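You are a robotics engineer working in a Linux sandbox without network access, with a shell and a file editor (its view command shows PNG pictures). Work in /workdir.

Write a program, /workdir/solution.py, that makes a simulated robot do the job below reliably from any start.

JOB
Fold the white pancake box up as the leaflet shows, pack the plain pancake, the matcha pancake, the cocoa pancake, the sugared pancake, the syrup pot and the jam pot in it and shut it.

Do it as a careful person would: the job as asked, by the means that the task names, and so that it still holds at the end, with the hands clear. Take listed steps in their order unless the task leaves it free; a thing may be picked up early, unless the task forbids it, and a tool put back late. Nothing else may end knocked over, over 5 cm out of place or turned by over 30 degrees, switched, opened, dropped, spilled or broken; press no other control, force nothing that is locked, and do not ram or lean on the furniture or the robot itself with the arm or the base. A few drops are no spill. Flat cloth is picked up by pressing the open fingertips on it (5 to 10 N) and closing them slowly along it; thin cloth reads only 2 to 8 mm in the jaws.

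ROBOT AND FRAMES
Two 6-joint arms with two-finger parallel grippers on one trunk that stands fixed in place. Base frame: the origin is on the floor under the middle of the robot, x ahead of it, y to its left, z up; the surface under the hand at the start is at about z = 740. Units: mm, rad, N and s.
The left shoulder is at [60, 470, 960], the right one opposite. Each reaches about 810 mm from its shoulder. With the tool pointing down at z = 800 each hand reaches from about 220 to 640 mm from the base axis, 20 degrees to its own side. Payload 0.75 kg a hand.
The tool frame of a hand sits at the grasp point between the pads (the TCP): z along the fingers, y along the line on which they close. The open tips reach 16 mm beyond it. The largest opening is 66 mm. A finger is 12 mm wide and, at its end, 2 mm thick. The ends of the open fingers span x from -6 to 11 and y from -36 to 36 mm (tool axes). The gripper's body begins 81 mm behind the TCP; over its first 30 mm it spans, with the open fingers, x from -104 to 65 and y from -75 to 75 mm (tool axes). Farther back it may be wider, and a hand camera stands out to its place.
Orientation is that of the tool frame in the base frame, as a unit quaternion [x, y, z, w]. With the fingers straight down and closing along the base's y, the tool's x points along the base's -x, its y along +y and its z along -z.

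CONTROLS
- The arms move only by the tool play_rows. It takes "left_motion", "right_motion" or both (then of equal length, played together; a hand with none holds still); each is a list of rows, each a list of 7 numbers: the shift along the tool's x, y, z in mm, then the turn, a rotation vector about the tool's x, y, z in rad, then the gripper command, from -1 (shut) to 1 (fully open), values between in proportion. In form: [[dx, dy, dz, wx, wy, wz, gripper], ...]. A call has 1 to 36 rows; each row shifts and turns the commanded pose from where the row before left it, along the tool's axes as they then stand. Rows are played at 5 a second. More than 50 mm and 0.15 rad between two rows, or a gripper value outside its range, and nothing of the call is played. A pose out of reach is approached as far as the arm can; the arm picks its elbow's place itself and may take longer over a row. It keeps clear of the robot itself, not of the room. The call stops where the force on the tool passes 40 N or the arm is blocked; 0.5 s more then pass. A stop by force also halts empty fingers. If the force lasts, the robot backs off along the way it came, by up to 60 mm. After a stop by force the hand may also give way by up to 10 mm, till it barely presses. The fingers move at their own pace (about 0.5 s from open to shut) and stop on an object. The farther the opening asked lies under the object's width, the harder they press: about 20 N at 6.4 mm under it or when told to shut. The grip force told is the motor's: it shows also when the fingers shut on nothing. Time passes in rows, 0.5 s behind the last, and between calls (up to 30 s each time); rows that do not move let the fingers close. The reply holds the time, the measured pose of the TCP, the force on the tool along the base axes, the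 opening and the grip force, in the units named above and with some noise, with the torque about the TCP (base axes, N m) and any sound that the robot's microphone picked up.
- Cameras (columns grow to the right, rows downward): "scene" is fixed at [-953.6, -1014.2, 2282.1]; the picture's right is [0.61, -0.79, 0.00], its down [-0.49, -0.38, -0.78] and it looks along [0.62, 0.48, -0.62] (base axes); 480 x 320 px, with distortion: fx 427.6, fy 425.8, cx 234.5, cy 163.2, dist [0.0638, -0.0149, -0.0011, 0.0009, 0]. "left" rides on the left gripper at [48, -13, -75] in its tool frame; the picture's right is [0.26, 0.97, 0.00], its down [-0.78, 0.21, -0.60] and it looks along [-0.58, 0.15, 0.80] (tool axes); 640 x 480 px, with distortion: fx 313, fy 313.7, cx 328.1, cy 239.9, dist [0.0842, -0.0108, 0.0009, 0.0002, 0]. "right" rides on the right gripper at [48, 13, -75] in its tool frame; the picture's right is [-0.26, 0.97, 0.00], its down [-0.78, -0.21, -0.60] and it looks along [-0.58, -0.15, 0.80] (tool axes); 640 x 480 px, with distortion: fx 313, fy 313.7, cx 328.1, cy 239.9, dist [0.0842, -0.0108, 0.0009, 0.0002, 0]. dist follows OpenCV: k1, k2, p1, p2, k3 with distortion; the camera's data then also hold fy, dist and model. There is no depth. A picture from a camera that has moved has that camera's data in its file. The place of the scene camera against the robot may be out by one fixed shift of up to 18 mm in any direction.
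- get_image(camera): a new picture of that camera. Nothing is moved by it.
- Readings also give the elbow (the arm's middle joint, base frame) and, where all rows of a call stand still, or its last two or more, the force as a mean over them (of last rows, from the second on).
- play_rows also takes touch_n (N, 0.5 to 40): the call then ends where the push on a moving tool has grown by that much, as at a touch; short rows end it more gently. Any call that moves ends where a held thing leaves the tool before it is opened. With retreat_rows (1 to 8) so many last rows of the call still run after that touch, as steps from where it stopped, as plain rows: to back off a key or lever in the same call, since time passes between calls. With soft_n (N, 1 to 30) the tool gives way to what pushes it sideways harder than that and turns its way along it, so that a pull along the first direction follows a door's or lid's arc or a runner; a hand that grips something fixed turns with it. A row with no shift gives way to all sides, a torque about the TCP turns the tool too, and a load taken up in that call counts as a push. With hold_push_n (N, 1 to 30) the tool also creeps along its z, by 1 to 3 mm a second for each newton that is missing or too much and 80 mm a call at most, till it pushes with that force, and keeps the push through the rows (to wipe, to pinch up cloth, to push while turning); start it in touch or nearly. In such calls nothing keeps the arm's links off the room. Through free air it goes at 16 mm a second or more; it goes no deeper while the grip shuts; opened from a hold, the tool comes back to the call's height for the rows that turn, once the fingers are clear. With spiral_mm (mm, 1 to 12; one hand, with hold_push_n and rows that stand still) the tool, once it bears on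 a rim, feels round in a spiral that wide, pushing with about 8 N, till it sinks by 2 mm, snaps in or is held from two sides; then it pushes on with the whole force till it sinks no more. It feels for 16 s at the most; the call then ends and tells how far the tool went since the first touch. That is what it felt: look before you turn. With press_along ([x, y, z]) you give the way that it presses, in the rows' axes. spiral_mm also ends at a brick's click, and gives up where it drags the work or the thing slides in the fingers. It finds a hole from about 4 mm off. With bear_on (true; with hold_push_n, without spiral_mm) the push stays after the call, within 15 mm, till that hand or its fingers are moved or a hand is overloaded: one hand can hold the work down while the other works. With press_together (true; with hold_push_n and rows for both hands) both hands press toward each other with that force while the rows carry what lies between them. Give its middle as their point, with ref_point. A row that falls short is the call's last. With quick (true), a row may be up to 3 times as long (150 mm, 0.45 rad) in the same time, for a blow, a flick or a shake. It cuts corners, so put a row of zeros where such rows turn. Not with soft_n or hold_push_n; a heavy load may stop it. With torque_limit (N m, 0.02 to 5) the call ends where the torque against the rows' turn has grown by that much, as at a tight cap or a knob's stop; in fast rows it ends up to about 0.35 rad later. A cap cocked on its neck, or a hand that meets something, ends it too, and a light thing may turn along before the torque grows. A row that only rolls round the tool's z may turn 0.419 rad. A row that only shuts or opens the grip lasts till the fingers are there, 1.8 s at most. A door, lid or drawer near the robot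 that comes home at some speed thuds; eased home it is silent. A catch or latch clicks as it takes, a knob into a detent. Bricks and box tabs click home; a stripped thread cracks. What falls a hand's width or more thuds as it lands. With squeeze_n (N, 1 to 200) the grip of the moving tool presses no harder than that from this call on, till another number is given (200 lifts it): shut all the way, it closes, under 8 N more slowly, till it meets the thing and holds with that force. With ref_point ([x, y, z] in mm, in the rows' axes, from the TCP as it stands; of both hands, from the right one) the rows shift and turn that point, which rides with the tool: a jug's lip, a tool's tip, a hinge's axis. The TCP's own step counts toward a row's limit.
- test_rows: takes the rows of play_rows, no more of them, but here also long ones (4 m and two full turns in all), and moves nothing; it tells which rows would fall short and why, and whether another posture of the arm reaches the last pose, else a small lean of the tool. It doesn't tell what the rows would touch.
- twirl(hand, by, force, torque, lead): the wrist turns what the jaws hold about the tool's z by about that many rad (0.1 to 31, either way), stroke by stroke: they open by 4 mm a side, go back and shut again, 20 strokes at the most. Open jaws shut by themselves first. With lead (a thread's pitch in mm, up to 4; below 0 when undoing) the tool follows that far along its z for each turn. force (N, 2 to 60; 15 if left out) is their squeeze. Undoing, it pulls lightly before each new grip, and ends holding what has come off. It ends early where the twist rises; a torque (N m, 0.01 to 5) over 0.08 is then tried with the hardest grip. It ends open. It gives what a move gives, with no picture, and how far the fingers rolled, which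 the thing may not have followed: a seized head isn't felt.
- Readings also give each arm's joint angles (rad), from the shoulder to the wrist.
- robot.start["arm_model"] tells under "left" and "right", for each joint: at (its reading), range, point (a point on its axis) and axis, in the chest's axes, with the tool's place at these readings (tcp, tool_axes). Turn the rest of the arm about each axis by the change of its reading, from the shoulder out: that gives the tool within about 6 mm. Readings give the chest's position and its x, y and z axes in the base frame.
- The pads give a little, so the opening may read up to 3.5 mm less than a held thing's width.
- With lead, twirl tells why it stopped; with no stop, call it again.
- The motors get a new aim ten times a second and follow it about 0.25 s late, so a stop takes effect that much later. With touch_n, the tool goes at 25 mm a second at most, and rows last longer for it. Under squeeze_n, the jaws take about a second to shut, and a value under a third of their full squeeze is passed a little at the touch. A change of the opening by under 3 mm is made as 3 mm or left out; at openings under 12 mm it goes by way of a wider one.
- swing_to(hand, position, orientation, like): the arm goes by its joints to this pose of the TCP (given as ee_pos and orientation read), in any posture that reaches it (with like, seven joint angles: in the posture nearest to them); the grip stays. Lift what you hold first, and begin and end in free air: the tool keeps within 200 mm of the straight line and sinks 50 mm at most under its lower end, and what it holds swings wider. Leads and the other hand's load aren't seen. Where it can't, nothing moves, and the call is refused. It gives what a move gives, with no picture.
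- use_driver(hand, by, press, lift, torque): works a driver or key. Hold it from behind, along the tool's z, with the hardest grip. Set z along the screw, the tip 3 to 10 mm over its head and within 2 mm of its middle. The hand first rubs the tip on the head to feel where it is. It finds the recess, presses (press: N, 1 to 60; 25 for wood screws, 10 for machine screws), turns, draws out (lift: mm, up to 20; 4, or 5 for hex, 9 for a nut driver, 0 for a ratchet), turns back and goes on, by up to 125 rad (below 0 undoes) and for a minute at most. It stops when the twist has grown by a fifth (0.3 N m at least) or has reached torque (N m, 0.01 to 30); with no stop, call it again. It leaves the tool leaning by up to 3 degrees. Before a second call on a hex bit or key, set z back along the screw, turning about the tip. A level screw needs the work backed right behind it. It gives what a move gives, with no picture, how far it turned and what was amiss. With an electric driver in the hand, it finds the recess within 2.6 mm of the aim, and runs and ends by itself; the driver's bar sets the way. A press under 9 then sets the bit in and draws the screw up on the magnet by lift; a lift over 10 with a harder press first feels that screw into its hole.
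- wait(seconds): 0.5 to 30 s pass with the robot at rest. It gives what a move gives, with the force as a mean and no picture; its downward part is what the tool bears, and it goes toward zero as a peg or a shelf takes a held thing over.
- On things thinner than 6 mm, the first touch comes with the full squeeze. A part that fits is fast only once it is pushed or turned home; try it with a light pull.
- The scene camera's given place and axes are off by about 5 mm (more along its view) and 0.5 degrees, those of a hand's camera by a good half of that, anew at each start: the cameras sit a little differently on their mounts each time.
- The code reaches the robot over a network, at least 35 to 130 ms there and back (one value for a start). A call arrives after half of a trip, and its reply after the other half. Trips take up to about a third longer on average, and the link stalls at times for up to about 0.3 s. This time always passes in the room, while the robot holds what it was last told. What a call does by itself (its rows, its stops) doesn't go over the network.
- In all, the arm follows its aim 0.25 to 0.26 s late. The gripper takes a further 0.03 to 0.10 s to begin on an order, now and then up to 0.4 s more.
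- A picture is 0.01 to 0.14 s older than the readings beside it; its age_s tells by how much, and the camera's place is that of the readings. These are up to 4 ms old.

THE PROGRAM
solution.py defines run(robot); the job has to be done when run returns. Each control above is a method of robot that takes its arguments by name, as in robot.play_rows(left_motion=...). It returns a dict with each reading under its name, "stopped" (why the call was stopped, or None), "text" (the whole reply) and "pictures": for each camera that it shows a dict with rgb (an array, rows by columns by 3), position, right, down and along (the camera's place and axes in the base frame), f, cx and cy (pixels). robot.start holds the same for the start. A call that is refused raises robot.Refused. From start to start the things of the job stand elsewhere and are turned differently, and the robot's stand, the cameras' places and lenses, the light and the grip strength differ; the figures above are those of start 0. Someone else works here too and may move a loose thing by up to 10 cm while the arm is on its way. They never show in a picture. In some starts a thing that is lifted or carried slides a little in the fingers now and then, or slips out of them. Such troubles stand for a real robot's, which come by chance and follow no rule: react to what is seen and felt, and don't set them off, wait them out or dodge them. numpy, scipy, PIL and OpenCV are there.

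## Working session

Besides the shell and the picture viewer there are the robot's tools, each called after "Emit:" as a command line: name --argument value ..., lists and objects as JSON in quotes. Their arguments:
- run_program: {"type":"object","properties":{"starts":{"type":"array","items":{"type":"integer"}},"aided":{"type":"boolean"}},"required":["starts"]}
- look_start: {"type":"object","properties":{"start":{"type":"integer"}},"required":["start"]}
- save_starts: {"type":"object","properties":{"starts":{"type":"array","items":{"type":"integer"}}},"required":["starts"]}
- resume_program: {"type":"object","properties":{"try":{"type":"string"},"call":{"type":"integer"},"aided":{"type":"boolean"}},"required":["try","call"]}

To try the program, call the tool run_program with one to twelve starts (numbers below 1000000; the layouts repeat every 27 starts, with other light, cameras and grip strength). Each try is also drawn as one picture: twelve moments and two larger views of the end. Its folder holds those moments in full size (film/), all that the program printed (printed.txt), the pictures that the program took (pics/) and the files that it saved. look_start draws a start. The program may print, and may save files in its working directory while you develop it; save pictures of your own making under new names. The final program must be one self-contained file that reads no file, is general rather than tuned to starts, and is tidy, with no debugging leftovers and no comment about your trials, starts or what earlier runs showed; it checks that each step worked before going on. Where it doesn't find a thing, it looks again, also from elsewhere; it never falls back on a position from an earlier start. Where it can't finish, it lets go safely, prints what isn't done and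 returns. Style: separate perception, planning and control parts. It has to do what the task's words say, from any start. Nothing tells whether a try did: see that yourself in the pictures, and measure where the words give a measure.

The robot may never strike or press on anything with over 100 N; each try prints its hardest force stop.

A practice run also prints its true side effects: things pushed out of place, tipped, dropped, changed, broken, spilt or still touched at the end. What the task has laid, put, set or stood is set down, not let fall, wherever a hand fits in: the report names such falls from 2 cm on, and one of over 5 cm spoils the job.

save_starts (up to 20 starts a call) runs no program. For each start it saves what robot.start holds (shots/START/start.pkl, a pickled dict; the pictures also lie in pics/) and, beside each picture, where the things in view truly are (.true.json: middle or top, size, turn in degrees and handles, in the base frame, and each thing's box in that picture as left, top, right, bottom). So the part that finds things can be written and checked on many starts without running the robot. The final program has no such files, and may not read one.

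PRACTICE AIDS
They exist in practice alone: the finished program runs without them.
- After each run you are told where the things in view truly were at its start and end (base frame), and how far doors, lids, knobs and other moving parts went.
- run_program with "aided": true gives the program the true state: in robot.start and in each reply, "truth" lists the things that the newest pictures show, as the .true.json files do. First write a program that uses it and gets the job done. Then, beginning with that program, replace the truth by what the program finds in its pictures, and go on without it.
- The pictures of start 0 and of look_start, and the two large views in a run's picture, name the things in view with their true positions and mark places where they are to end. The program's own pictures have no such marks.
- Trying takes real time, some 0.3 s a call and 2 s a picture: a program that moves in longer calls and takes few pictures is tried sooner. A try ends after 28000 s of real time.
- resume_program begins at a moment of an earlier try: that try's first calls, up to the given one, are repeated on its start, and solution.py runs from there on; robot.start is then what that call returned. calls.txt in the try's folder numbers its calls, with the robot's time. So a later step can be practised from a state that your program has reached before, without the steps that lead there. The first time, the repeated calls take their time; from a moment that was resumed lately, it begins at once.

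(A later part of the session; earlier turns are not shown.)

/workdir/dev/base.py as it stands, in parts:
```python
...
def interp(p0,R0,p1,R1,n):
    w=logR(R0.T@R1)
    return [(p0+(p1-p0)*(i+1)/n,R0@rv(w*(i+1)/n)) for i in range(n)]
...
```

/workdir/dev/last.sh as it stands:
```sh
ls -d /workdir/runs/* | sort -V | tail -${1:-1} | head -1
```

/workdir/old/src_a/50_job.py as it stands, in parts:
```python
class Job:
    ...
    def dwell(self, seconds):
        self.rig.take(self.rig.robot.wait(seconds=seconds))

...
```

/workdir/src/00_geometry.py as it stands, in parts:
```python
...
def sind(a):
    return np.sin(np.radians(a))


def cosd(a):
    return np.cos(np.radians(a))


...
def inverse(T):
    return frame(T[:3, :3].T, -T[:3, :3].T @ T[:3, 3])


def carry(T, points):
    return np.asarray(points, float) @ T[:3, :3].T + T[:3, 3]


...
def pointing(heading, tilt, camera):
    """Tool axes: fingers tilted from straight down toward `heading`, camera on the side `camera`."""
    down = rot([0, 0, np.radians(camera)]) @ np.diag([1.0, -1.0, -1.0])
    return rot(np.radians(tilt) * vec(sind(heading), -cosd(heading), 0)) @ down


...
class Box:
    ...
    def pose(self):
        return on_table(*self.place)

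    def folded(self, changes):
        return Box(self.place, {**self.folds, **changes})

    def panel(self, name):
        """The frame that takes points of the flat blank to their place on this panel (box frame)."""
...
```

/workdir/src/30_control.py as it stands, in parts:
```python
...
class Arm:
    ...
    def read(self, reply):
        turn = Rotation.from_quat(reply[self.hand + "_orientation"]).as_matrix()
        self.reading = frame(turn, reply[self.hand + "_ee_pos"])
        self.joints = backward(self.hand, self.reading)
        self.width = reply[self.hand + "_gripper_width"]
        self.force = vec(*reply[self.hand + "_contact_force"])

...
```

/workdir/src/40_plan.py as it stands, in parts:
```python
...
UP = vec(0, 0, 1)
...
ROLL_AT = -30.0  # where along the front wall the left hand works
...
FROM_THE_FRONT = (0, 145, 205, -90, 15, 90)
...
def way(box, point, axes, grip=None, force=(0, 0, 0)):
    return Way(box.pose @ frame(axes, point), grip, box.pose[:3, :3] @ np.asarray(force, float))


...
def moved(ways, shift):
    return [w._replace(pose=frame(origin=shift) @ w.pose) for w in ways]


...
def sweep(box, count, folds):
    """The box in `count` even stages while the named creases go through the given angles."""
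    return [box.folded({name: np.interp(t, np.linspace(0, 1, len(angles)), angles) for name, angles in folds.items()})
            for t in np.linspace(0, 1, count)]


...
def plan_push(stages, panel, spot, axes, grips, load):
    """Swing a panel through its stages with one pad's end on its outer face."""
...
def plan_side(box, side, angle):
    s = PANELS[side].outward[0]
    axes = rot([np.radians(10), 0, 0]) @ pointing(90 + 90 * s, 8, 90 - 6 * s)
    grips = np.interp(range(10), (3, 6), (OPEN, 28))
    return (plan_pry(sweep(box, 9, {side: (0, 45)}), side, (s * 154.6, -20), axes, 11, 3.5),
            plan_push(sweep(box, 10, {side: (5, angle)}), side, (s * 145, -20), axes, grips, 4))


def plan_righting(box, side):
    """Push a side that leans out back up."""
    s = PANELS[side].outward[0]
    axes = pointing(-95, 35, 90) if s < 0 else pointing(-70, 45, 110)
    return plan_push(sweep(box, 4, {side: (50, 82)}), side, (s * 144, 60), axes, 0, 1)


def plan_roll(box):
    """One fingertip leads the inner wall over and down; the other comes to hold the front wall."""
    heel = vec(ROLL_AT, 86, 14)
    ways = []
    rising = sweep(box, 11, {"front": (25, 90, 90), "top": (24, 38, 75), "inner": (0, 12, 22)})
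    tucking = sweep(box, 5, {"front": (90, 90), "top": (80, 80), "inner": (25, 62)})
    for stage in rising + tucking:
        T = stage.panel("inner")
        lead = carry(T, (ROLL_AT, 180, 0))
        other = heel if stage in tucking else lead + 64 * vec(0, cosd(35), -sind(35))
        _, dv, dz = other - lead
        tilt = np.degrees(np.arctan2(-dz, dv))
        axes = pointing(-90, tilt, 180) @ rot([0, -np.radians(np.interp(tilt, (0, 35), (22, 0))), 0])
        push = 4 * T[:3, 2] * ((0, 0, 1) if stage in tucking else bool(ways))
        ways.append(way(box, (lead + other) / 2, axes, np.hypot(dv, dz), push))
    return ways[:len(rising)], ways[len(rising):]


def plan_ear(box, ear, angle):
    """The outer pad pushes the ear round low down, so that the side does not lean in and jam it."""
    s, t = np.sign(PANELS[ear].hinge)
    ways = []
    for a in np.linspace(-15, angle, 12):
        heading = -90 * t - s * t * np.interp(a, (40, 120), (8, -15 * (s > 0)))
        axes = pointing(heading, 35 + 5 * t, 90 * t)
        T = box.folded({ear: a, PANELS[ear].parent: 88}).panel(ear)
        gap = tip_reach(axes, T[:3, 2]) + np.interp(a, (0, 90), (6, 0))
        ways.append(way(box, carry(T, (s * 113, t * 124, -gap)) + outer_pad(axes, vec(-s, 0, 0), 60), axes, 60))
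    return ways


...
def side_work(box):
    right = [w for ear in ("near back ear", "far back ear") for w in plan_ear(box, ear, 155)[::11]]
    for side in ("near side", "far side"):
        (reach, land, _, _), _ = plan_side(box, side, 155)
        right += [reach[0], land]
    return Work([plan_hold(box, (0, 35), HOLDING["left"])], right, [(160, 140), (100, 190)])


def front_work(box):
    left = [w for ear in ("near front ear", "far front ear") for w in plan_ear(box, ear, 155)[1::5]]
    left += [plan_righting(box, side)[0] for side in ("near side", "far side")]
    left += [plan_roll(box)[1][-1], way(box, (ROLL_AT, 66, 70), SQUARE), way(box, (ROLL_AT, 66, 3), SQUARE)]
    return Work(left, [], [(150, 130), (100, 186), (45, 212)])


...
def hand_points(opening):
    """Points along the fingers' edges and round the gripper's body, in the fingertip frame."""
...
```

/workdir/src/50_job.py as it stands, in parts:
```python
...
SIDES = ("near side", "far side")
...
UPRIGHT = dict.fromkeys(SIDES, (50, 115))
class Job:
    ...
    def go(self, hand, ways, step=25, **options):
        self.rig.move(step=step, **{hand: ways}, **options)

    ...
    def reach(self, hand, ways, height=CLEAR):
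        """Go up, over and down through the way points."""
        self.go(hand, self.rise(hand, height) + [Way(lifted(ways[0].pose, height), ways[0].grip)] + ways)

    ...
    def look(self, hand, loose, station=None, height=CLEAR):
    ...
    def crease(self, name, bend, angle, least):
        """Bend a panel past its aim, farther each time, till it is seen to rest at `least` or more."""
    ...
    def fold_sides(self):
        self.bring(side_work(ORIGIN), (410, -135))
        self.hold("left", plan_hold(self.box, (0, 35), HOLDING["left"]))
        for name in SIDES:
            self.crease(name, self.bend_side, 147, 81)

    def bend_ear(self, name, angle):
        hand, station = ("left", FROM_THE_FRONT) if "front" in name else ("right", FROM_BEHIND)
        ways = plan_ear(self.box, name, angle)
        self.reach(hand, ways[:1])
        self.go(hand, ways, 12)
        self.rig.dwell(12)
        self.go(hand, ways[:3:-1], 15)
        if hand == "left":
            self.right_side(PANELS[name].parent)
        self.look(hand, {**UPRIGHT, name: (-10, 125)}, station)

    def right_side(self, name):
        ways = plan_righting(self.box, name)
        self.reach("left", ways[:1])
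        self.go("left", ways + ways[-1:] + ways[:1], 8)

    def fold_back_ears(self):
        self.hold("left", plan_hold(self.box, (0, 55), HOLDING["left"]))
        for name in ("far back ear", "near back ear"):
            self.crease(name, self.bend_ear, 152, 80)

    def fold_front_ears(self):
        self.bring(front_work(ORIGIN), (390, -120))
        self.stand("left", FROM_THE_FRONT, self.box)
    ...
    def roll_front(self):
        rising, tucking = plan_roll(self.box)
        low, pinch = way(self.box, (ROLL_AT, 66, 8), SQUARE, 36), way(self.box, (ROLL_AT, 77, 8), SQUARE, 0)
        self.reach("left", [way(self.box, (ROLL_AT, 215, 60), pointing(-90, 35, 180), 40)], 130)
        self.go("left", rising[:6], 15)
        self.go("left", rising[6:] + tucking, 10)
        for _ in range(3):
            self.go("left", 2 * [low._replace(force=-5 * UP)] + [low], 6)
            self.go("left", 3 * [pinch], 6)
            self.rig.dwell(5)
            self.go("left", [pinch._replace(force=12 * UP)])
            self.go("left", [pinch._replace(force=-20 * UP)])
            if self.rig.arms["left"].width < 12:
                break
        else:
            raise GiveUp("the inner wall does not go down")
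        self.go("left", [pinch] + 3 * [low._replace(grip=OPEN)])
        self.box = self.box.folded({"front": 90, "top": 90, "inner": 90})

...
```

```bash
cd /workdir; dev/lg 3
```

```text
== 056_start0
 calib (355 -60 18) (356 -33 18) true (356 -38 17) shares (10 9 7 10 9 10 10 9 9 10)
 place (410 -127 0) spare 13 edge 205.0
 86 r (409 -123 2) d(1 6 1) s1.0
 calib (405 -125 3) (409 -123 2) true (408 -129 1) shares (10 10 10 9 10 9 10 10 10 10 10 10)
 place (410 -127 0) spare 13 edge 205.0
 226 r (414 -120 4) d(1 6 1) s0.9 ns 83/83 fs 0/0
   ~ pry:66 right j2 81 j3 -0 j4 14 j5 68..103 j6 125
   ~ pry:67 right j2 82 j3 17 j4 11 j5 85..86 j6 121
   ~ pry:70 right j2 82 j3 17 j4 12 j5 82..86 j6 121
   ~ bend_side:148 right j2 81 j3 16 j4 13 j5 67..88 j6 122
 278 r (411 -120 3) d(1 5 0) s0.9 ns 82/83 fs 82/82
 313 r (411 -120 3) d(1 5 0) s0.9 ns 82/83 fs 74/74 fbe 89/89
 339 r (411 -119 3) d(1 6 0) s0.9 ns 74/74 fs 74/74 nbe 88/88
 place (390 -120 0) spare 16 edge 205.0
 383 l (411 -120 3) d(1 5 0) s0.8 ns 74/74 fs 68/68 ffe 88/88
 416 l (411 -120 3) d(1 5 0) s0.8 ns 83/83 fs 68/68 nfe 89/90
 448 l (410 -120 3) d(0 6 0) s0.8 front 34/34 top -4/3? inner 30/22?
   ! 463 stopped in row 4 (left hand): the force on the tool passed its limit at 40 N (the readings are from after the stop); the commanded pose is now the mea
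GIVEUP stopped in row 4 (left hand): the force on the tool passed its limit at 40 N (the readings are from after the stop); the commanded pose is now the measured one
lay_out/63 sides/87 back_ears/102 front_ears/122 raise_front/132
== 056_start14
 calib (425 -160 36) (441 -138 34) true (434 -145 33) shares (10 10 10 10 10 10 10 10 0 9)
 place (418 -143 0) spare 12 edge 210.0
 87 r (422 -140 0) d(-52 -6 -21) s0.1
 111 r (439 -147 7) d(4 7 -1) s0.5
 135 r (426 -144 1) d(7 6 0) s1.0
 calib (425 -145 3) (426 -144 2) true (419 -150 1) shares (10 10 10 10 10 10 10 10 10 10 10 9)
 place (418 -143 0) spare 13 edge 210.0
 242 r (417 -144 0) d(6 6 0) s1.0
 300 r (421 -143 2) d(6 6 0) s1.0 ns 83/83 fs -0/0
 352 r (420 -143 2) d(7 6 1) s1.0 ns 83/83 fs 81/82
 386 r (420 -143 2) d(6 6 1) s0.9 ns 83/83 fs 75/76 fbe 89/90
 413 r (420 -143 2) d(7 6 1) s0.9 ns 74/75 fs 75/76 nbe 89/89
 place (382 -136 0) spare 14 edge 210.0
 440 r (382 -139 0) d(6 5 1) s1.0
 481 l (382 -140 0) d(7 6 1) s0.8 ns 74/75 fs 66/66 ffe 87/88
 514 l (381 -141 0) d(6 5 1) s0.7 ns 83/84 fs 66/66 nfe 88/88
 546 l (381 -141 0) d(7 5 1) s0.8 front 36/35 top -6/6? inner 33/23?
   ! 560 stopped in row 3 (left hand): the force on the tool passed its limit at 40 N (the readings are from after the stop); the commanded pose is now the mea
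GIVEUP stopped in row 3 (left hand): the force on the tool passed its limit at 40 N (the readings are from after the stop); the commanded pose is now the measured one
lay_out/83 sides/117 back_ears/132 front_ears/162 raise_front/172
== 056_start8
 calib (465 -175 9) (463 -160 11) true (459 -165 10) shares (10 9 9 10 9 10 10 10 10 10)
 place (410 -135 0) spare 14 edge 300.0
 88 r (416 -139 1) d(3 4 1) s1.0
 calib (420 -140 0) (416 -139 1) true (413 -143 0) shares (8 10 10 9 8 10 9 10 10 9 9 7)
 place (410 -135 0) spare 14 edge 300.0
 229 r (421 -136 3) d(4 4 1) s0.9 ns 82/83 fs 0/0
   ~ pry:66 right j2 79 j3 11 j4 15 j5 69..98 j6 123
   ~ pry:67 right j2 80 j3 21 j4 13 j5 84..85 j6 120
   ~ pry:70 right j2 80 j3 21 j4 13 j5 81..85 j6 120
 281 r (420 -136 3) d(4 4 1) s0.9 ns 82/82 fs 82/83
 316 r (419 -135 2) d(3 5 0) s0.9 ns 82/82 fs 75/75 fbe 88/88
 342 r (419 -135 2) d(3 5 0) s0.9 ns 74/74 fs 75/75 nbe 89/89?
 place (390 -112 0) spare 15 edge 300.0
 370 r (393 -115 0) d(3 4 0) s1.0
 412 l (393 -115 0) d(3 4 0) s0.7 ns 75/74 fs 69/68 ffe 89/89
 445 l (392 -115 0) d(2 5 0) s0.6 ns 83/83 fs 69/68 nfe 87/87
 477 l (391 -116 0) d(2 4 1) s0.7 front 35/34 top -4/4? inner 28/22?
   ! 489 stopped in row 9 (left hand): the force on the tool passed its limit at 48 N (the readings are from after the stop); the commanded pose is now the mea
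GIVEUP stopped in row 9 (left hand): the force on the tool passed its limit at 48 N (the readings are from after the stop); the commanded pose is now the measured one
lay_out/63 sides/87 back_ears/102 front_ears/132 raise_front/142
```

```bash
cd /workdir; grep -A40 "^ place (390" runs/056_start8/verb.txt | grep "bend_ear\|right_side\|pry\|raise_front\|roll_front" | sed 's/ [nf]be [0-9]*//g; s/(39. -1.. -\?.)//' | cut -c1-150; tail -4 runs/056_start8/verb.txt | cut -c1-170; grep -h -i "righted\|^swing\|^off\|^92\|^back\|^up\|^tuck\|^low\|^pinch" runs/03[7-9]*/log.txt runs/040*/log.txt | sed 's/ [nf]be [0-9]*//g; s/  */ /g' | cut -c1-150 | tail -22
```

```text
382 bend_ear:162 l (96 126 18) e(1 1 1) F(-3 3 -1) w59  fs 75
388 bend_ear:163 l (50 43 12) e(0 1 1) F(-2 4 1) w59  fs 76 ffe 148
403 bend_ear:165 l (47 122 19) e(1 1 0) F(0 0 0) w59  fs 75 ffe 89
406 right_side:172 l (133 65 37) e(8 2 8) F(0 2 2) w0  ns 74 fs 65 ffe 89
409 right_side:173 l (133 65 37) e(5 -3 10) F(0 1 3) w0  ns 74 fs 66 ffe 89
416 bend_ear:162 l (-92 124 18) e(0 1 3) F(-1 0 0) w60  fs 68
421 bend_ear:163 l (-44 44 17) e(1 2 -1) F(-1 2 0) w60  ns 77 nfe 148 fs 68
436 bend_ear:165 l (-43 121 20) e(0 -1 -1) F(2 -4 -2) w60  nfe 87 fs 68
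440 right_side:172 l (-128 63 36) e(0 1 0) F(-1 2 0) w0  ns 77 nfe 87 fs 68 ffe 89
442 right_side:173 l (-128 63 36) e(0 0 -1) F(0 -1 1) w0  ns 83 nfe 87 fs 68 ffe 89
451 pry:66 l (21 193 17) e(0 1 -1) F(1 0 -1) w28  ns 83 fs 68
453 pry:67 l (21 193 4) e(0 1 3) F(-2 3 9) w28  ns 83 fs 68
456 pry:70 l (18 185 7) e(-3 -2 0) F(2 11 2) w30  fs 68 ffe 89
459 pry:71 l (19 146 64) e(-4 0 -4) F(-1 3 0) w28  top 16 inner 57 fs 68 ffe 89
459 pry:71 r (19 -39 6) e(-2 -2 1) F(4 -7 22) w0  top 16 inner 57 fs 68 ffe 89
461 pry:73 l (18 193 64) e(1 0 -4) F(2 -1 -1) w28  top 4 inner 25 ns 83 fs 68
461 pry:73 r (19 -39 6) e(-2 -1 1) F(4 1 21) w0  top 4 inner 25 ns 83 fs 68
487 roll_front:208 l (-29 79 68) e(-4 0 -3) F(-2 5 0) w63 (389 -120 -1) front 92 top 13 inner 42 nfe 107 nbe 89 fs 71 fbe 88
   ! 489 stopped in row 9 (left hand): the force on the tool passed its limit at 48 N (the readings are from after the stop); the commanded pose is now the mea
491 roll_front:209 l (-30 63 54) e(0 0 0) F(0 -1 2) w54 (391 -124 0) front 94 top 18 inner 59 nfe 123 nbe 89 fs 76 fbe 88
GIVEUP stopped in row 9 (left hand): the force on the tool passed its limit at 48 N (the readings are from after the stop); the commanded pose is now the measured one
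back l [130. 60. 95.] e [ 1.7 0.7 -4.6] F [ 3. -3. -2.] w0 [ 395 -124 3] ns 75 fs 82
back l [-45. 118. 20.] e [-0.8 1.1 -1.4] F [ 1. 0. -1.] w60 [ 395 -125 3] nfe 88 fs 82
righted l [-109. 60. 46.] e [ 1.7 -0.8 3.2] F [ 1. -3. 1.] w0 [ 395 -125 3] ns 92 nfe 88 fs 82
back l [-130. 60. 95.] e [-1.1 -0.2 -0.1] F [ 2. -2. 0.] w0 [ 395 -125 3] ns 85 nfe 88 fs 82
swing l [ 20. 141. 63.] e [-1.7 0.1 -1.2] F [0. 5. 2.] w29 [ 395 -125 3] top 50 inner 21 nfe 88 fs 82
off l [ 20. 189. 63.] e [-0.2 -0.7 0.3] F [ 1. -1. 0.] w28 [ 395 -125 3] top 22 inner 6 ns 85 fs 82
92 l [20. 32. 97.] e [-1.6 0.2 0.8] F [ 4. -2. 1.] w40 [ 395 -125 3] front 89 top 38 inner 14 ns 85 fs 82
back l [ 20. 215. 60.] e [-0.4 -1.4 0.1] F [ 2. -2. -1.] w40 [ 395 -125 3] front 34 top 20 inner 7 ns 85 fs 82
up l [ 1. 78. 68.] e [-3.4 1.1 0.9] F [1. 1. 1.] w64 [ 394 -125 3] front 91 top 35 inner 12 nfe 92 fs 82
tuck l [-0. 64. 32.] e [0. 0. 0.] F [-0. 1. 6.] w42 [ 395 -125 3] front 91 top 84 inner 36 nfe 94 fs 89
tuck l [ 0. 69. 36.] e [0. 0. 0.] F [ 1. -0. 2.] w34 [ 396 -132 2] front 88 top 96 inner 29 nfe 90 fs 90
tuck l [-3. 83. 17.] e [ 2.9 -7.3 18.9] F [ 1. -2. 1.] w15 [ 397 -130 2] front 89 top 96 inner 64 nfe 90 fs 90
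pinch l [-3. 83. 17.] e [ 2.9 -7.3 19. ] F [ 1. -2. -1.] w15 [ 397 -130 2] front 89 top 96 inner 64 nfe 90 fs 90
up l [ 1. 191. 46.] e [0. 0. 0.] F [-0. -0. -1.] w64 [ 395 -125 3] front 34 top 20 inner 7 ns 85 fs 82
tuck l [ 1. 78. 12.] e [ 1. -6.4 13.8] F [-0. 2. 4.] w21 [ 394 -125 3] front 89 top 44 inner 113 nfe 90 fs 86
up l [ 1. 74. 71.] e [-5.1 -2. 1.7] F [-4. 6. 1.] w64 [ 394 -125 3] front 90 top 35 inner 13 ns 85 nfe 91 fs 82 ffe 93
tuck l [ 0. 62. 27.] e [0. 0. 0.] F [-3. 4. 1.] w47 [ 395 -126 3] front 90 top 77 inner 44 ns 88 nfe 93 fs 88 ffe 93
off r [70. 77. 95.] e [12.5 3.3 32.3] F [7. 3. 0.] w0 [ 396 -128 3] front 89 top 79 inner 89 ns 89 nfe 90 fs 89 ffe 90
up l [ 1. 75. 68.] e [-4.8 -1.7 1.2] F [-4. 6. 1.] w64 [ 394 -125 3] front 91 top 37 inner 13 ns 85 nfe 92 fs 82 ffe 94
tuck l [-1. 68. 20.] e [-0.5 -2.9 5.4] F [-1. 2. 1.] w37 [ 395 -125 2] front 90 top 98 inner 35 ns 90 nfe 91 fs 90 ffe 91
low l [-1. 68. 8.] e [ 0.5 -4.1 11.8] F [-1. 3. -1.] w37 [ 396 -127 2] front 90 top 97 inner 46 ns 90 nfe 90 fs 90 ffe 90
pinch l [-1. 78. 8.] e [ 0.4 -6.6 15. ] F [ 3. -6. -0.] w19 [ 397 -128 2] tilt 1 front 89 top 89 inner 75 back 1 ns 90 nfe 90 fs 90 ffe 90
```

```bash
cd /workdir; grep "bend_ear.* r " runs/056_start8/verb.txt | cut -c1-110 | head -6; python3 - <<'E'
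p='src/40_plan.py'; s=open(p).read()
a=s.index('def plan_roll('); b=s.index('def plan_ear(')
s=s[:a]+'''def plan_roll(box):
    """One fingertip leads the inner wall over and down; the other comes to hold the front wall.

    The front wall is kept short of upright: past that it swings the ears in under the inner wall.
    """
    heel = vec(ROLL_AT, 87, 14)
    share = 0.7 if box.folds["top"] > box.folds["inner"] else 0.3
    ways = []
    for front, curl in zip(np.interp(range(16), (0, 5, 11, 15), (25, 80, 83, 88)),
                           np.interp(range(16), (0, 5, 10, 15), (24, 50, 95, 142))):
        T = box.folded({"front": front, "top": share * curl, "inner": (1 - share) * curl}).panel("inner")
        lead = carry(T, (ROLL_AT, 180, 0))
        other = heel if curl > 100 else lead + 64 * vec(0, cosd(35), -sind(35))
        _, dv, dz = other - lead
        tilt = np.degrees(np.arctan2(-dz, dv))
        axes = pointing(-90, tilt, 180) @ rot([0, -np.radians(np.interp(tilt, (0, 35), (22, 0))), 0])
        push = 3 * T[:3, 2] * ((0, 0, 1) if curl > 60 else bool(ways))
        ways.append(way(box, (lead + other) / 2, axes, np.hypot(dv, dz), push))
    return ways


'''+s[b:]
s=s.replace('plan_roll(box)[1][-1]','plan_roll(box)[-1]')
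open(p,'w').write(s)
p='src/50_job.py'; s=open(p).read()
s=s.replace('rising, tucking = plan_roll','ways = plan_roll').replace('rising[:6], 15','ways[:6], 15').replace('''        self.go("left", rising[6:] + tucking, 10)''','''        self.go("left", ways[6:11], 10)
        self.go("left", ways[11:], 10)''')
open(p,'w').write(s)
E
cat > dev/vb <<'E'
#!/bin/sh
# vb pattern [n-th last run] [lines]
grep -h "$1" $(sh /workdir/dev/last.sh ${2:-1})/verb.txt | sed 's/ [nf]be [0-9]*//g; s/  */ /g' | cut -c1-170 | head -${3:-40}
E
chmod +x dev/vb
```

```text
292 bend_ear:162 r (99 -115 17) e(0 0 0) F(3 1 0) w60 (416 -140 2) 
298 bend_ear:163 r (50 -35 13) e(-2 -1 -1) F(1 0 -1) w60 (416 -140 2) fs 77 fbe 147
313 bend_ear:165 r (50 -112 18) e(-2 1 0) F(-1 0 -1) w60 (416 -140 2) fbe 88
320 bend_ear:162 r (-90 -116 17) e(0 1 3) F(0 1 0) w60 (416 -140 2) 
325 bend_ear:163 r (-42 -36 16) e(1 1 2) F(1 0 0) w60 (416 -140 2) ns 75 nbe 149
340 bend_ear:165 r (-41 -113 18) e(1 1 2) F(-1 1 0) w60 (416 -140 2) nbe 89
```

Emit:
resume_program --try "056_start8" --call 142 --aided true

```text
start 8: the program ran to its end; ended at 493 s after 9 calls; force stops 1, the hardest at 40 N; side effects: pancake box is still touched; pancake box inner is still touched; picture: runs/057_start8/film.png
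truly, at the start (base frame, mm): white pancake box middle [459.0, -165.0, 741.0], turned -170.0 degrees; plain pancake middle [581.0, 218.0, 756.0], turned -111.0 degrees; white pancake box inside top [460.0, -167.0, 743.0], turned -170.0 degrees; matcha pancake middle [612.0, 298.0, 756.0], turned -31.0 degrees; cocoa pancake middle [497.0, 251.0, 756.0], turned 49.0 degrees; sugared pancake middle [528.0, 331.0, 756.0], turned 129.0 degrees; syrup pot middle [413.0, 283.0, 756.0], turned 69.0 degrees; jam pot middle [444.0, 364.0, 756.0], turned 69.0 degrees; steel tray middle [511.0, 292.0, 746.0], turned 69.0 degrees; white pancake box right front ear middle [315.0, -81.0, 741.0], turned to -0.0 degrees (shut 90.0, open 0.0); white pancake box right side middle [333.0, -187.0, 741.0], turned to 0.0 degrees (shut 90.0, open 0.0); white pancake box wall top middle [436.0, -29.0, 741.0], turned to -0.0 degrees (shut 90.0, open 0.0); white pancake box inner wall middle [431.0, 0.0, 741.0], turned to -0.0 degrees (shut 90.0, open 0.0); white pancake box front wall middle [441.0, -59.0, 741.0], turned to -0.0 degrees (shut 90.0, open 0.0); white pancake box right back ear middle [352.0, -293.0, 741.0], turned to 0.0 degrees (shut 90.0, open 0.0); white pancake box left front ear middle [567.0, -37.0, 741.0], turned to -0.0 degrees (shut 90.0, open 0.0)
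truly, at the end (base frame, mm): white pancake box middle [391.0, -127.0, 741.0], turned 179.0 degrees; plain pancake middle [581.0, 218.0, 756.0], turned -111.0 degrees; matcha pancake middle [612.0, 298.0, 756.0], turned -31.0 degrees; cocoa pancake middle [497.0, 251.0, 756.0], turned 49.0 degrees; sugared pancake middle [528.0, 331.0, 756.0], turned 129.0 degrees; syrup pot middle [413.0, 283.0, 756.0], turned 69.0 degrees; white pancake box wall top middle [392.0, -49.0, 798.0], turned to 15.5 degrees (shut 90.0, open 0.0); white pancake box inner wall middle [392.0, -75.0, 806.0], turned to 61.3 degrees (shut 90.0, open 0.0); white pancake box front wall middle [392.0, -46.0, 768.0], turned to 92.6 degrees (shut 90.0, open 0.0); white pancake box right front ear middle [314.0, -57.0, 772.0], turned to 107.8 degrees (shut 90.0, open 0.0); white pancake box back wall middle [390.0, -235.0, 741.0], turned to 0.0 degrees (shut 90.0, open 0.0); white pancake box left back ear middle [470.0, -207.0, 774.0], turned to 87.7 degrees (shut 90.0, open 0.0); white pancake box right back ear middle [314.0, -205.0, 772.0], turned to 88.8 degrees (shut 90.0, open 0.0); white pancake box left side middle [499.0, -128.0, 767.0], turned to 75.5 degrees (shut 90.0, open 0.0); white pancake box left front ear middle [472.0, -56.0, 774.0], turned to 103.4 degrees (shut 90.0, open 0.0); white pancake box right side middle [285.0, -126.0, 768.0], turned to 81.1 degrees (shut 90.0, open 0.0)
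truly, parts that move: white pancake box right front ear turns from 90 (shut) to 0 (open) degrees: -0 at the start, -8.3 to 147.6 on the way, 107.8 at the end; white pancake box right side turns from 90 (shut) to 0 (open) degrees: 0 at the start, 0 to 138.7 on the way, 81.1 at the end; white pancake box wall top turns from 90 (shut) to 0 (open) degrees: -0 at the start, -0.1 to 16.7 on the way, 15.5 at the end; white pancake box inner wall turns from 90 (shut) to 0 (open) degrees: -0 at the start, -0 to 62.6 on the way, 61.3 at the end; white pancake box front wall turns from 90 (shut) to 0 (open) degrees: -0 at the start, -0 to 93.5 on the way, 92.6 at the end; white pancake box right back ear turns from 90 (shut) to 0 (open) degrees: 0 at the start, -8.3 to 149.1 on the way, 88.8 at the end; white pancake box left front ear turns from 90 (shut) to 0 (open) degrees: -0 at the start, -8.4 to 149.2 on the way, 103.4 at the end; white pancake box back wall turns from 90 (shut) to 0 (open) degrees: -0 at the start, -0 to -0 on the way, 0 at the end
```

```bash
cd /workdir; dev/lg 1; dev/vb "roll_front\|hold" 1 16
```

```text
== 057_start8
   ! 491 stopped in row 8 (right hand): the force on the tool passed its limit at 40 N (the readings are from after the stop); the commanded pose is now the me
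GIVEUP stopped in row 8 (right hand): the force on the tool passed its limit at 40 N (the readings are from after the stop); the commanded pose is now the measured one

484 roll_front:207 l (-32 219 60) e(1 1 1) F(-3 2 0) w39 (389 -120 -1) front 34 top 4 inner 22 ns 83 fs 70
487 roll_front:208 l (-30 96 73) e(-3 -2 -1) F(0 0 0) w64 (389 -120 -1) front 86 top 9 inner 32 nfe 89 fs 70
489 roll_front:209 l (-29 77 45) e(-2 -4 7) F(-4 2 7) w64 (389 -120 -1) front 93 top 17 inner 56 nfe 117 fs 74
493 roll_front:210 l (-30 69 53) e(0 0 0) F(1 -1 2) w44 (391 -127 -1) front 93 top 15 inner 61 nfe 110 fs 76
```

```bash
cd /workdir; python3 - <<'E'
p='src/40_plan.py'; s=open(p).read()
s=s.replace('''    axes = pointing(-95, 35, 90) if s < 0 else pointing(-70, 45, 110)
    return plan_push(sweep(box, 4, {side: (50, 82)}), side, (s * 144, 60), axes, 0, 1)''','''    axes = pointing(-95, 35, 90) if s < 0 else pointing(-72, 45, 108)
    return plan_push(sweep(box, 4, {side: (46, 86)}), side, (s * 146, 70), axes, 0, 1)''')
s=s.replace('''        (reach, land, _, _), _ = plan_side(box, side, 155)
        right += [reach[0], land]''','''        (reach, land, _, _), _ = plan_side(box, side, 155)
        right += moved([reach[0], land], vec(6, 4, 0) * (side == "far side"))  # the first side shoves the box a little''')
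open(p,'w').write(s)
p='src/50_job.py'; s=open(p).read()
s=s.replace('self.bend_side, 147, 81','self.bend_side, 155, 85')
s=s.replace('''        if hand == "left":
            self.right_side(PANELS[name].parent)
''','')
s=s.replace('''    def right_side(self, name):
        ways = plan_righting(self.box, name)
        self.reach("left", ways[:1])
        self.go("left", ways + ways[-1:] + ways[:1], 8)
''','''    def right_sides(self):
        """Folding the ears tips the sides outward; the front wall needs them upright."""
        for seconds in (3, 15, 30):
            leaning = [name for name in SIDES if self.box.folds[name] < 85]
            for name in leaning:
                ways = plan_righting(self.box, name)
                self.reach("left", ways[:1])
                self.go("left", ways, 8)
                self.rig.dwell(seconds)
                self.go("left", ways[:1], 8)
            if leaning:
                self.look("left", UPRIGHT, FROM_THE_FRONT)
''').replace('''            self.crease(name, self.bend_ear, 152, 80)

    # ---- The front''','''            self.crease(name, self.bend_ear, 152, 80)
        self.right_sides()

    # ---- The front''')
open(p,'w').write(s)
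E
cd dev; python3 - <<'E'
from t9 import *
def gap(box,w):
    P=carry(w.pose,hand_points(w.grip)); return min((carry(inverse(box.pose@box.panel(s.panel)),P)@s.normals.T-s.offsets).max(-1).min() for s in SLABS)
for n in SIDES:
    B=b.folded({n:74,n.replace('side','front ear'):88}); W=plan_righting(b,n)
    print(n,[round(gap(B,w)) for z in (30,20,10,5,0) for w in moved(W[:1],z*UP)],[round(gap(B.folded({n:a}),W[-1]),1) for a in (88,92,96,100,104)])
E
python3 dry.py | grep -v "hands\|turn"
```

```text
0 (205, 590, 190) times (410 -143) (390 -120) (336 -12) total 895 calls 287
14 (210, 645, 75) times (410 -143) (374 -152) (328 -36) total 896 calls 287
8 (305, 685, 200) times (410 -143) (390 -120) (376 12) total 895 calls 287
26 (205, 670, 140) times (410 -143) (390 -120) (336 -12) total 897 calls 288Traceback (most recent call last):
  File "<stdin>", line 1, in <module>
  File "/workdir/dev/t9.py", line 2, in <module>
    st=pickle.load(open('/workdir/shots/5/start.pkl','rb')); A={h:Arm(h,st) for h in HANDS}; b=ROOM
                                                                                               ^^^^
NameError: name 'ROOM' is not defined. Did you mean: 'Room'?
```

Emit:
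resume_program --try "056_start8" --call 63 --aided true

```text
start 8: the program ran to its end; ended at 433 s after 61 calls; force stops 1, the hardest at 78 N; side effects: pancake box is still touched; pancake box right back ear is still touched; picture: runs/058_start8/film.png
truly, at the start (base frame, mm): white pancake box middle [459.0, -165.0, 741.0], turned -170.0 degrees; plain pancake middle [581.0, 218.0, 756.0], turned -111.0 degrees; white pancake box inside top [460.0, -167.0, 743.0], turned -170.0 degrees; matcha pancake middle [612.0, 298.0, 756.0], turned -31.0 degrees; cocoa pancake middle [497.0, 251.0, 756.0], turned 49.0 degrees; sugared pancake middle [528.0, 331.0, 756.0], turned 129.0 degrees; syrup pot middle [413.0, 283.0, 756.0], turned 69.0 degrees; jam pot middle [444.0, 364.0, 756.0], turned 69.0 degrees; steel tray middle [511.0, 292.0, 746.0], turned 69.0 degrees; white pancake box right front ear middle [315.0, -81.0, 741.0], turned to -0.0 degrees (shut 90.0, open 0.0); white pancake box right side middle [333.0, -187.0, 741.0], turned to 0.0 degrees (shut 90.0, open 0.0); white pancake box wall top middle [436.0, -29.0, 741.0], turned to -0.0 degrees (shut 90.0, open 0.0); white pancake box inner wall middle [431.0, 0.0, 741.0], turned to -0.0 degrees (shut 90.0, open 0.0); white pancake box front wall middle [441.0, -59.0, 741.0], turned to -0.0 degrees (shut 90.0, open 0.0); white pancake box right back ear middle [352.0, -293.0, 741.0], turned to 0.0 degrees (shut 90.0, open 0.0); white pancake box left front ear middle [567.0, -37.0, 741.0], turned to -0.0 degrees (shut 90.0, open 0.0)
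truly, at the end (base frame, mm): white pancake box middle [415.0, -141.0, 741.0], turned 180.0 degrees; plain pancake middle [581.0, 218.0, 756.0], turned -111.0 degrees; white pancake box inside top [415.0, -143.0, 743.0], turned 180.0 degrees; matcha pancake middle [612.0, 298.0, 756.0], turned -31.0 degrees; cocoa pancake middle [497.0, 251.0, 756.0], turned 49.0 degrees; sugared pancake middle [528.0, 331.0, 756.0], turned 129.0 degrees; syrup pot middle [413.0, 283.0, 756.0], turned 69.0 degrees; jam pot middle [444.0, 364.0, 756.0], turned 69.0 degrees; white pancake box right back ear middle [292.0, -245.0, 763.0], turned to -28.6 degrees (shut 90.0, open 0.0); white pancake box front wall middle [415.0, -33.0, 742.0], turned to 0.0 degrees (shut 90.0, open 0.0); white pancake box wall top middle [415.0, -3.0, 742.0], turned to -0.0 degrees (shut 90.0, open 0.0); white pancake box right lid wing middle [297.0, -355.0, 742.0], turned to 0.0 degrees (shut 90.0, open 0.0); white pancake box inner wall middle [415.0, 26.0, 742.0], turned to 0.0 degrees (shut 90.0, open 0.0); white pancake box back wall middle [414.0, -250.0, 742.0], turned to 0.0 degrees (shut 90.0, open 0.0); white pancake box left front ear middle [528.0, -35.0, 766.0], turned to -13.1 degrees (shut 90.0, open 0.0); white pancake box left side middle [522.0, -142.0, 768.0], turned to 78.5 degrees (shut 90.0, open 0.0)
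truly, parts that move: white pancake box right front ear turns from 90 (shut) to 0 (open) degrees: -0 at the start, -58.8 to 0.1 on the way, -32.2 at the end; white pancake box right side turns from 90 (shut) to 0 (open) degrees: 0 at the start, 0 to 154.8 on the way, 92.4 at the end; white pancake box wall top turns from 90 (shut) to 0 (open) degrees: -0 at the start, -0.1 to -0 on the way, -0 at the end; white pancake box inner wall turns from 90 (shut) to 0 (open) degrees: -0 at the start, -0 to 0.1 on the way, 0 at the end; white pancake box front wall turns from 90 (shut) to 0 (open) degrees: -0 at the start, -0 to -0 on the way, 0 at the end; white pancake box right back ear turns from 90 (shut) to 0 (open) degrees: 0 at the start, -58.8 to 0 on the way, -28.6 at the end; white pancake box left front ear turns from 90 (shut) to 0 (open) degrees: -0 at the start, -27.9 to -0 on the way, -13.1 at the end; white pancake box back wall turns from 90 (shut) to 0 (open) degrees: -0 at the start, -0 to 0.1 on the way, 0 at the end
```

```bash
cd /workdir; dev/lg 1; dev/vb "right_sides\|roll_front" 1 22
```

```text
== 058_start8
 place (410 -143 0) spare 14 edge 300.0
 196 r (415 -143 -1) d(3 5 1) s1.0
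 255 r (419 -140 1) d(4 5 1) s0.9 ns 84/87 fs 0/0
 299 r (418 -139 1) d(3 5 1) s0.9 ns 92/92 fs -0/0
 351 r (417 -140 0) d(4 4 0) s0.9 ns 91/92 fs 83/83
 393 r (416 -140 0) d(3 4 0) s0.7 ns 92/92 fs 87/88
 428 r (416 -139 0) d(4 5 0) s0.8 ns 92/92 fs 78/78 fbe 88/88
   ! 431 stopped in row 13 (right hand): the force on the tool passed its limit at 78 N (the readings are from after the stop); the commanded pose is now the m
GIVEUP stopped in row 13 (right hand): the force on the tool passed its limit at 78 N (the readings are from after the stop); the commanded pose is now the measured one
sides/110
```

```bash
cd /workdir; ls; wc -l src/*.py dev/*; cat src/00_geometry.py
```

```text
ckpt
dev
old
pics
runs
shots
solution.py
src
start0
    194 src/00_geometry.py
    324 src/20_see.py
     62 src/25_items.py
    190 src/30_control.py
    319 src/40_plan.py
    379 src/50_job.py
      0 dev/__pycache__
     82 dev/base.py
     53 dev/cal0.py
     35 dev/cal1.py
     74 dev/cal2.py
     23 dev/cal3.py
     85 dev/ctl.py
     46 dev/dry.py
     40 dev/fit0.py
     13 dev/fr0.py
     14 dev/fr1.py
     58 dev/keepout.pkl
      1 dev/last.sh
     17 dev/lay.py
     10 dev/lg
     11 dev/mont.py
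     29 dev/old_pinch.txt
     17 dev/plot.py
     14 dev/reach.py
     40 dev/stub_main.py
     14 dev/t1.py
     22 dev/t2.py
     38 dev/t3.py
     22 dev/t4.py
     18 dev/t5.py
     16 dev/t6.py
     11 dev/t7.py
     13 dev/t8.py
     18 dev/t9.py
      3 dev/vb
      7 dev/views.py
     23 dev/vis.py
    115 dev/x.py
   2450 total
"""Fold the pancake box, pack four pancakes and two pots in it and shut it.

Parts: geometry and models, perception, control, planning, the job.
Lengths are in mm and forces in N; angles are in degrees, except the arms' joints (rad).
"""
import re
from collections import namedtuple

import cv2
import numpy as np
from scipy.linalg import block_diag
from scipy.spatial.transform import Rotation

# ======================================================================================
# Geometry and models
# ======================================================================================

TABLE = 740.0
HANDS = ("left", "right")


class GiveUp(Exception):
    """A step could not be done."""


class Stopped(GiveUp):
    """A move ended early."""


def vec(*values):
    return np.array(values, float)


def unit(v):
    return v / np.linalg.norm(v, axis=-1, keepdims=True)


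def sind(a):
    return np.sin(np.radians(a))


def cosd(a):
    return np.cos(np.radians(a))


def rot(rotvec):
    return cv2.Rodrigues(np.asarray(rotvec, float))[0]


def rotvec_of(matrix):
    return Rotation.from_matrix(matrix).as_rotvec()


def frame(rotation=np.eye(3), origin=(0, 0, 0)):
    T = np.eye(4)
    T[:3, :3], T[:3, 3] = rotation, origin
    return T


def inverse(T):
    return frame(T[:3, :3].T, -T[:3, :3].T @ T[:3, 3])


def carry(T, points):
    return np.asarray(points, float) @ T[:3, :3].T + T[:3, 3]


def blend(A, B, t):
    turn = rot(t * rotvec_of(A[:3, :3].T @ B[:3, :3]))
    return frame(A[:3, :3] @ turn, A[:3, 3] + t * (B[:3, 3] - A[:3, 3]))


def apart(A, B):
    """Distance (mm) and angle (rad) between two frames."""
    return np.linalg.norm(B[:3, 3] - A[:3, 3]), np.linalg.norm(rotvec_of(A[:3, :3].T @ B[:3, :3]))


def on_table(x, y, yaw):
    return frame(rot([0, 0, np.radians(yaw)]), (x, y, TABLE))


def pointing(heading, tilt, camera):
    """Tool axes: fingers tilted from straight down toward `heading`, camera on the side `camera`."""
    down = rot([0, 0, np.radians(camera)]) @ np.diag([1.0, -1.0, -1.0])
    return rot(np.radians(tilt) * vec(sind(heading), -cosd(heading), 0)) @ down


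SHOULDER = {"left": vec(60, 470, 960), "right": vec(60, -470, 960)}
UPPER_ARM, FOREARM, WRIST_TO_TCP = 305.9, 300.0, 200.0
TIP = frame(origin=(3.4, 0, 16))  # midway between the fingertips, in the tool frame


def forward(hand, q):
    """The tool frame and its Jacobian at the joint angles q."""
    links = [np.eye(3)]
    for angle, axis in zip(q, (2, 1, 1, 2, 1, 2)):
        links.append(links[-1] @ rot(angle * np.eye(3)[axis]))
    elbow = SHOULDER[hand] + UPPER_ARM * links[2][:, 2]
    wrist = elbow + FOREARM * links[3][:, 2]
    tcp = wrist + WRIST_TO_TCP * links[6][:, 2]
    axes = np.array([link[:, k] for link, k in zip(links[1:], (2, 1, 1, 2, 1, 2))])
    pivots = np.array([SHOULDER[hand], SHOULDER[hand], elbow, wrist, wrist, wrist])
    return frame(links[6], tcp), np.c_[np.cross(axes, tcp - pivots), axes].T


def backward(hand, T):
    """Joint angles that give the tool frame T, or stretch toward it."""
    wrist = T[:3, 3] - WRIST_TO_TCP * T[:3, 2] - SHOULDER[hand]
    elbow = np.arccos(np.clip((wrist @ wrist - UPPER_ARM**2 - FOREARM**2) / (2 * UPPER_ARM * FOREARM), -1, 1))
    waist = np.arctan2(wrist[1], wrist[0])
    shoulder = np.arctan2(np.hypot(*wrist[:2]), wrist[2]) - np.arctan2(
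        FOREARM * np.sin(elbow), UPPER_ARM + FOREARM * np.cos(elbow))
    M = (rot([0, 0, waist]) @ rot([0, shoulder + elbow, 0])).T @ T[:3, :3]
    return vec(waist, shoulder, elbow, np.arctan2(M[1, 2], M[0, 2]),
               np.arccos(np.clip(M[2, 2], -1, 1)), np.arctan2(M[2, 1], -M[2, 0]))


def mount(hand, error):
    """How the arm's foot truly sits, against where it is said to."""
    turn = rot(error[15:18])
    return frame(turn, SHOULDER[hand] - turn @ SHOULDER[hand] + error[12:15])


def true_tool(hand, q, error):
    """`error` holds six joint offsets, then shift and turn of the camera and of the arm's foot."""
    return mount(hand, error) @ forward(hand, q + error[:6])[0]


# The blank in its own frame: u across, v from the lid to the front wall, z up from the table.
CARD = 3.0
Panel = namedtuple("Panel", "parent hinge outward outline")


def mirrored(half):
    return half + [(-u, v) for u, v in reversed(half)]


def make_panels():
    panels = {
        "base": Panel(None, (0, 0), (0, 1), mirrored([(101.5, 81.5), (101.5, -81.5)])),
        "front": Panel("base", (0, 81.5), (0, 1), mirrored([(103.2, 135.7), (103.2, 87), (101.5, 81.5)])),
        "top": Panel("front", (0, 134.6), (0, 1), mirrored([(99.1, 141.4), (99.1, 134.6)])),
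        "inner": Panel("top", (0, 141.4), (0, 1), mirrored([(96, 192.6), (99.1, 141.4)])),
        "back": Panel("base", (0, -81.5), (0, -1), mirrored([(101.6, -81.5), (101.6, -135.5)])),
        "lid": Panel("back", (0, -134.6), (0, -1), mirrored([(98, -134.6), (98, -288.6)])),
        "flap": Panel("lid", (0, -287.6), (0, -1), mirrored([(92.8, -287.6), (81, -332.9)])),
    }
    paired = {
        "side": Panel("base", (101.5, 0), (1, 0), [(101.5, 79.1), (154.6, 79.1), (154.6, -79.1), (101.5, -79.1)]),
        "front ear": Panel("side", (129, 78.3), (0, 1),
                           [(104.8, 78.3), (104.8, 138.4), (143, 138.4), (153, 118.5), (153, 78.3)]),
        "back ear": Panel("side", (129, -78.3), (0, -1),
                          [(153, -78.3), (153, -118.5), (143, -138.4), (104.8, -138.4), (104.8, -78.3)]),
        "wing": Panel("lid", (97, -227), (1, 0),
                      [(97, -141), (106.2, -142.8), (115.2, -148.6), (124.3, -158.6), (133.4, -172.8),
                       (142.3, -190.2), (142.3, -263.8), (97, -281.4)]),
    }
    for which, s in (("near ", -1), ("far ", 1)):
        for name, (parent, hinge, outward, outline) in paired.items():
            panels[which + name] = Panel(which + parent if parent == "side" else parent,
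                                         (s * hinge[0], hinge[1]), (s * outward[0], outward[1]),
                                         [(s * u, v) for u, v in outline])
    return panels


PANELS = make_panels()
SLOTS = [[(s * 37.8, 72.8), (s * 74.5, 72.8), (s * 74.5, 77.4), (s * 37.8, 77.4)] for s in (-1, 1)]
TABS = [[(s * 38.6, 192.6), (s * 40.3, 195.7), (s * 71.9, 195.7), (s * 73.6, 192.6)] for s in (-1, 1)]


class Box:
    """Where the box lies (x, y, yaw) and how far each of its creases is folded."""

    def __init__(self, place, folds=None):
        self.place = np.array(place, float)
        self.folds = dict(folds or dict.fromkeys(PANELS, 0.0))

    @property
    def pose(self):
        return on_table(*self.place)

    def folded(self, changes):
        return Box(self.place, {**self.folds, **changes})

    def panel(self, name):
        """The frame that takes points of the flat blank to their place on this panel (box frame)."""
        parent, hinge, outward, _ = PANELS[name]
        if parent is None:
            return np.eye(4)
        pivot = vec(*hinge, CARD / 2)
        turn = rot(np.radians(self.folds[name]) * vec(outward[1], -outward[0], 0))
        return self.panel(parent) @ frame(turn, pivot - turn @ pivot)

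wc: dev/__pycache__: Is a directory
```

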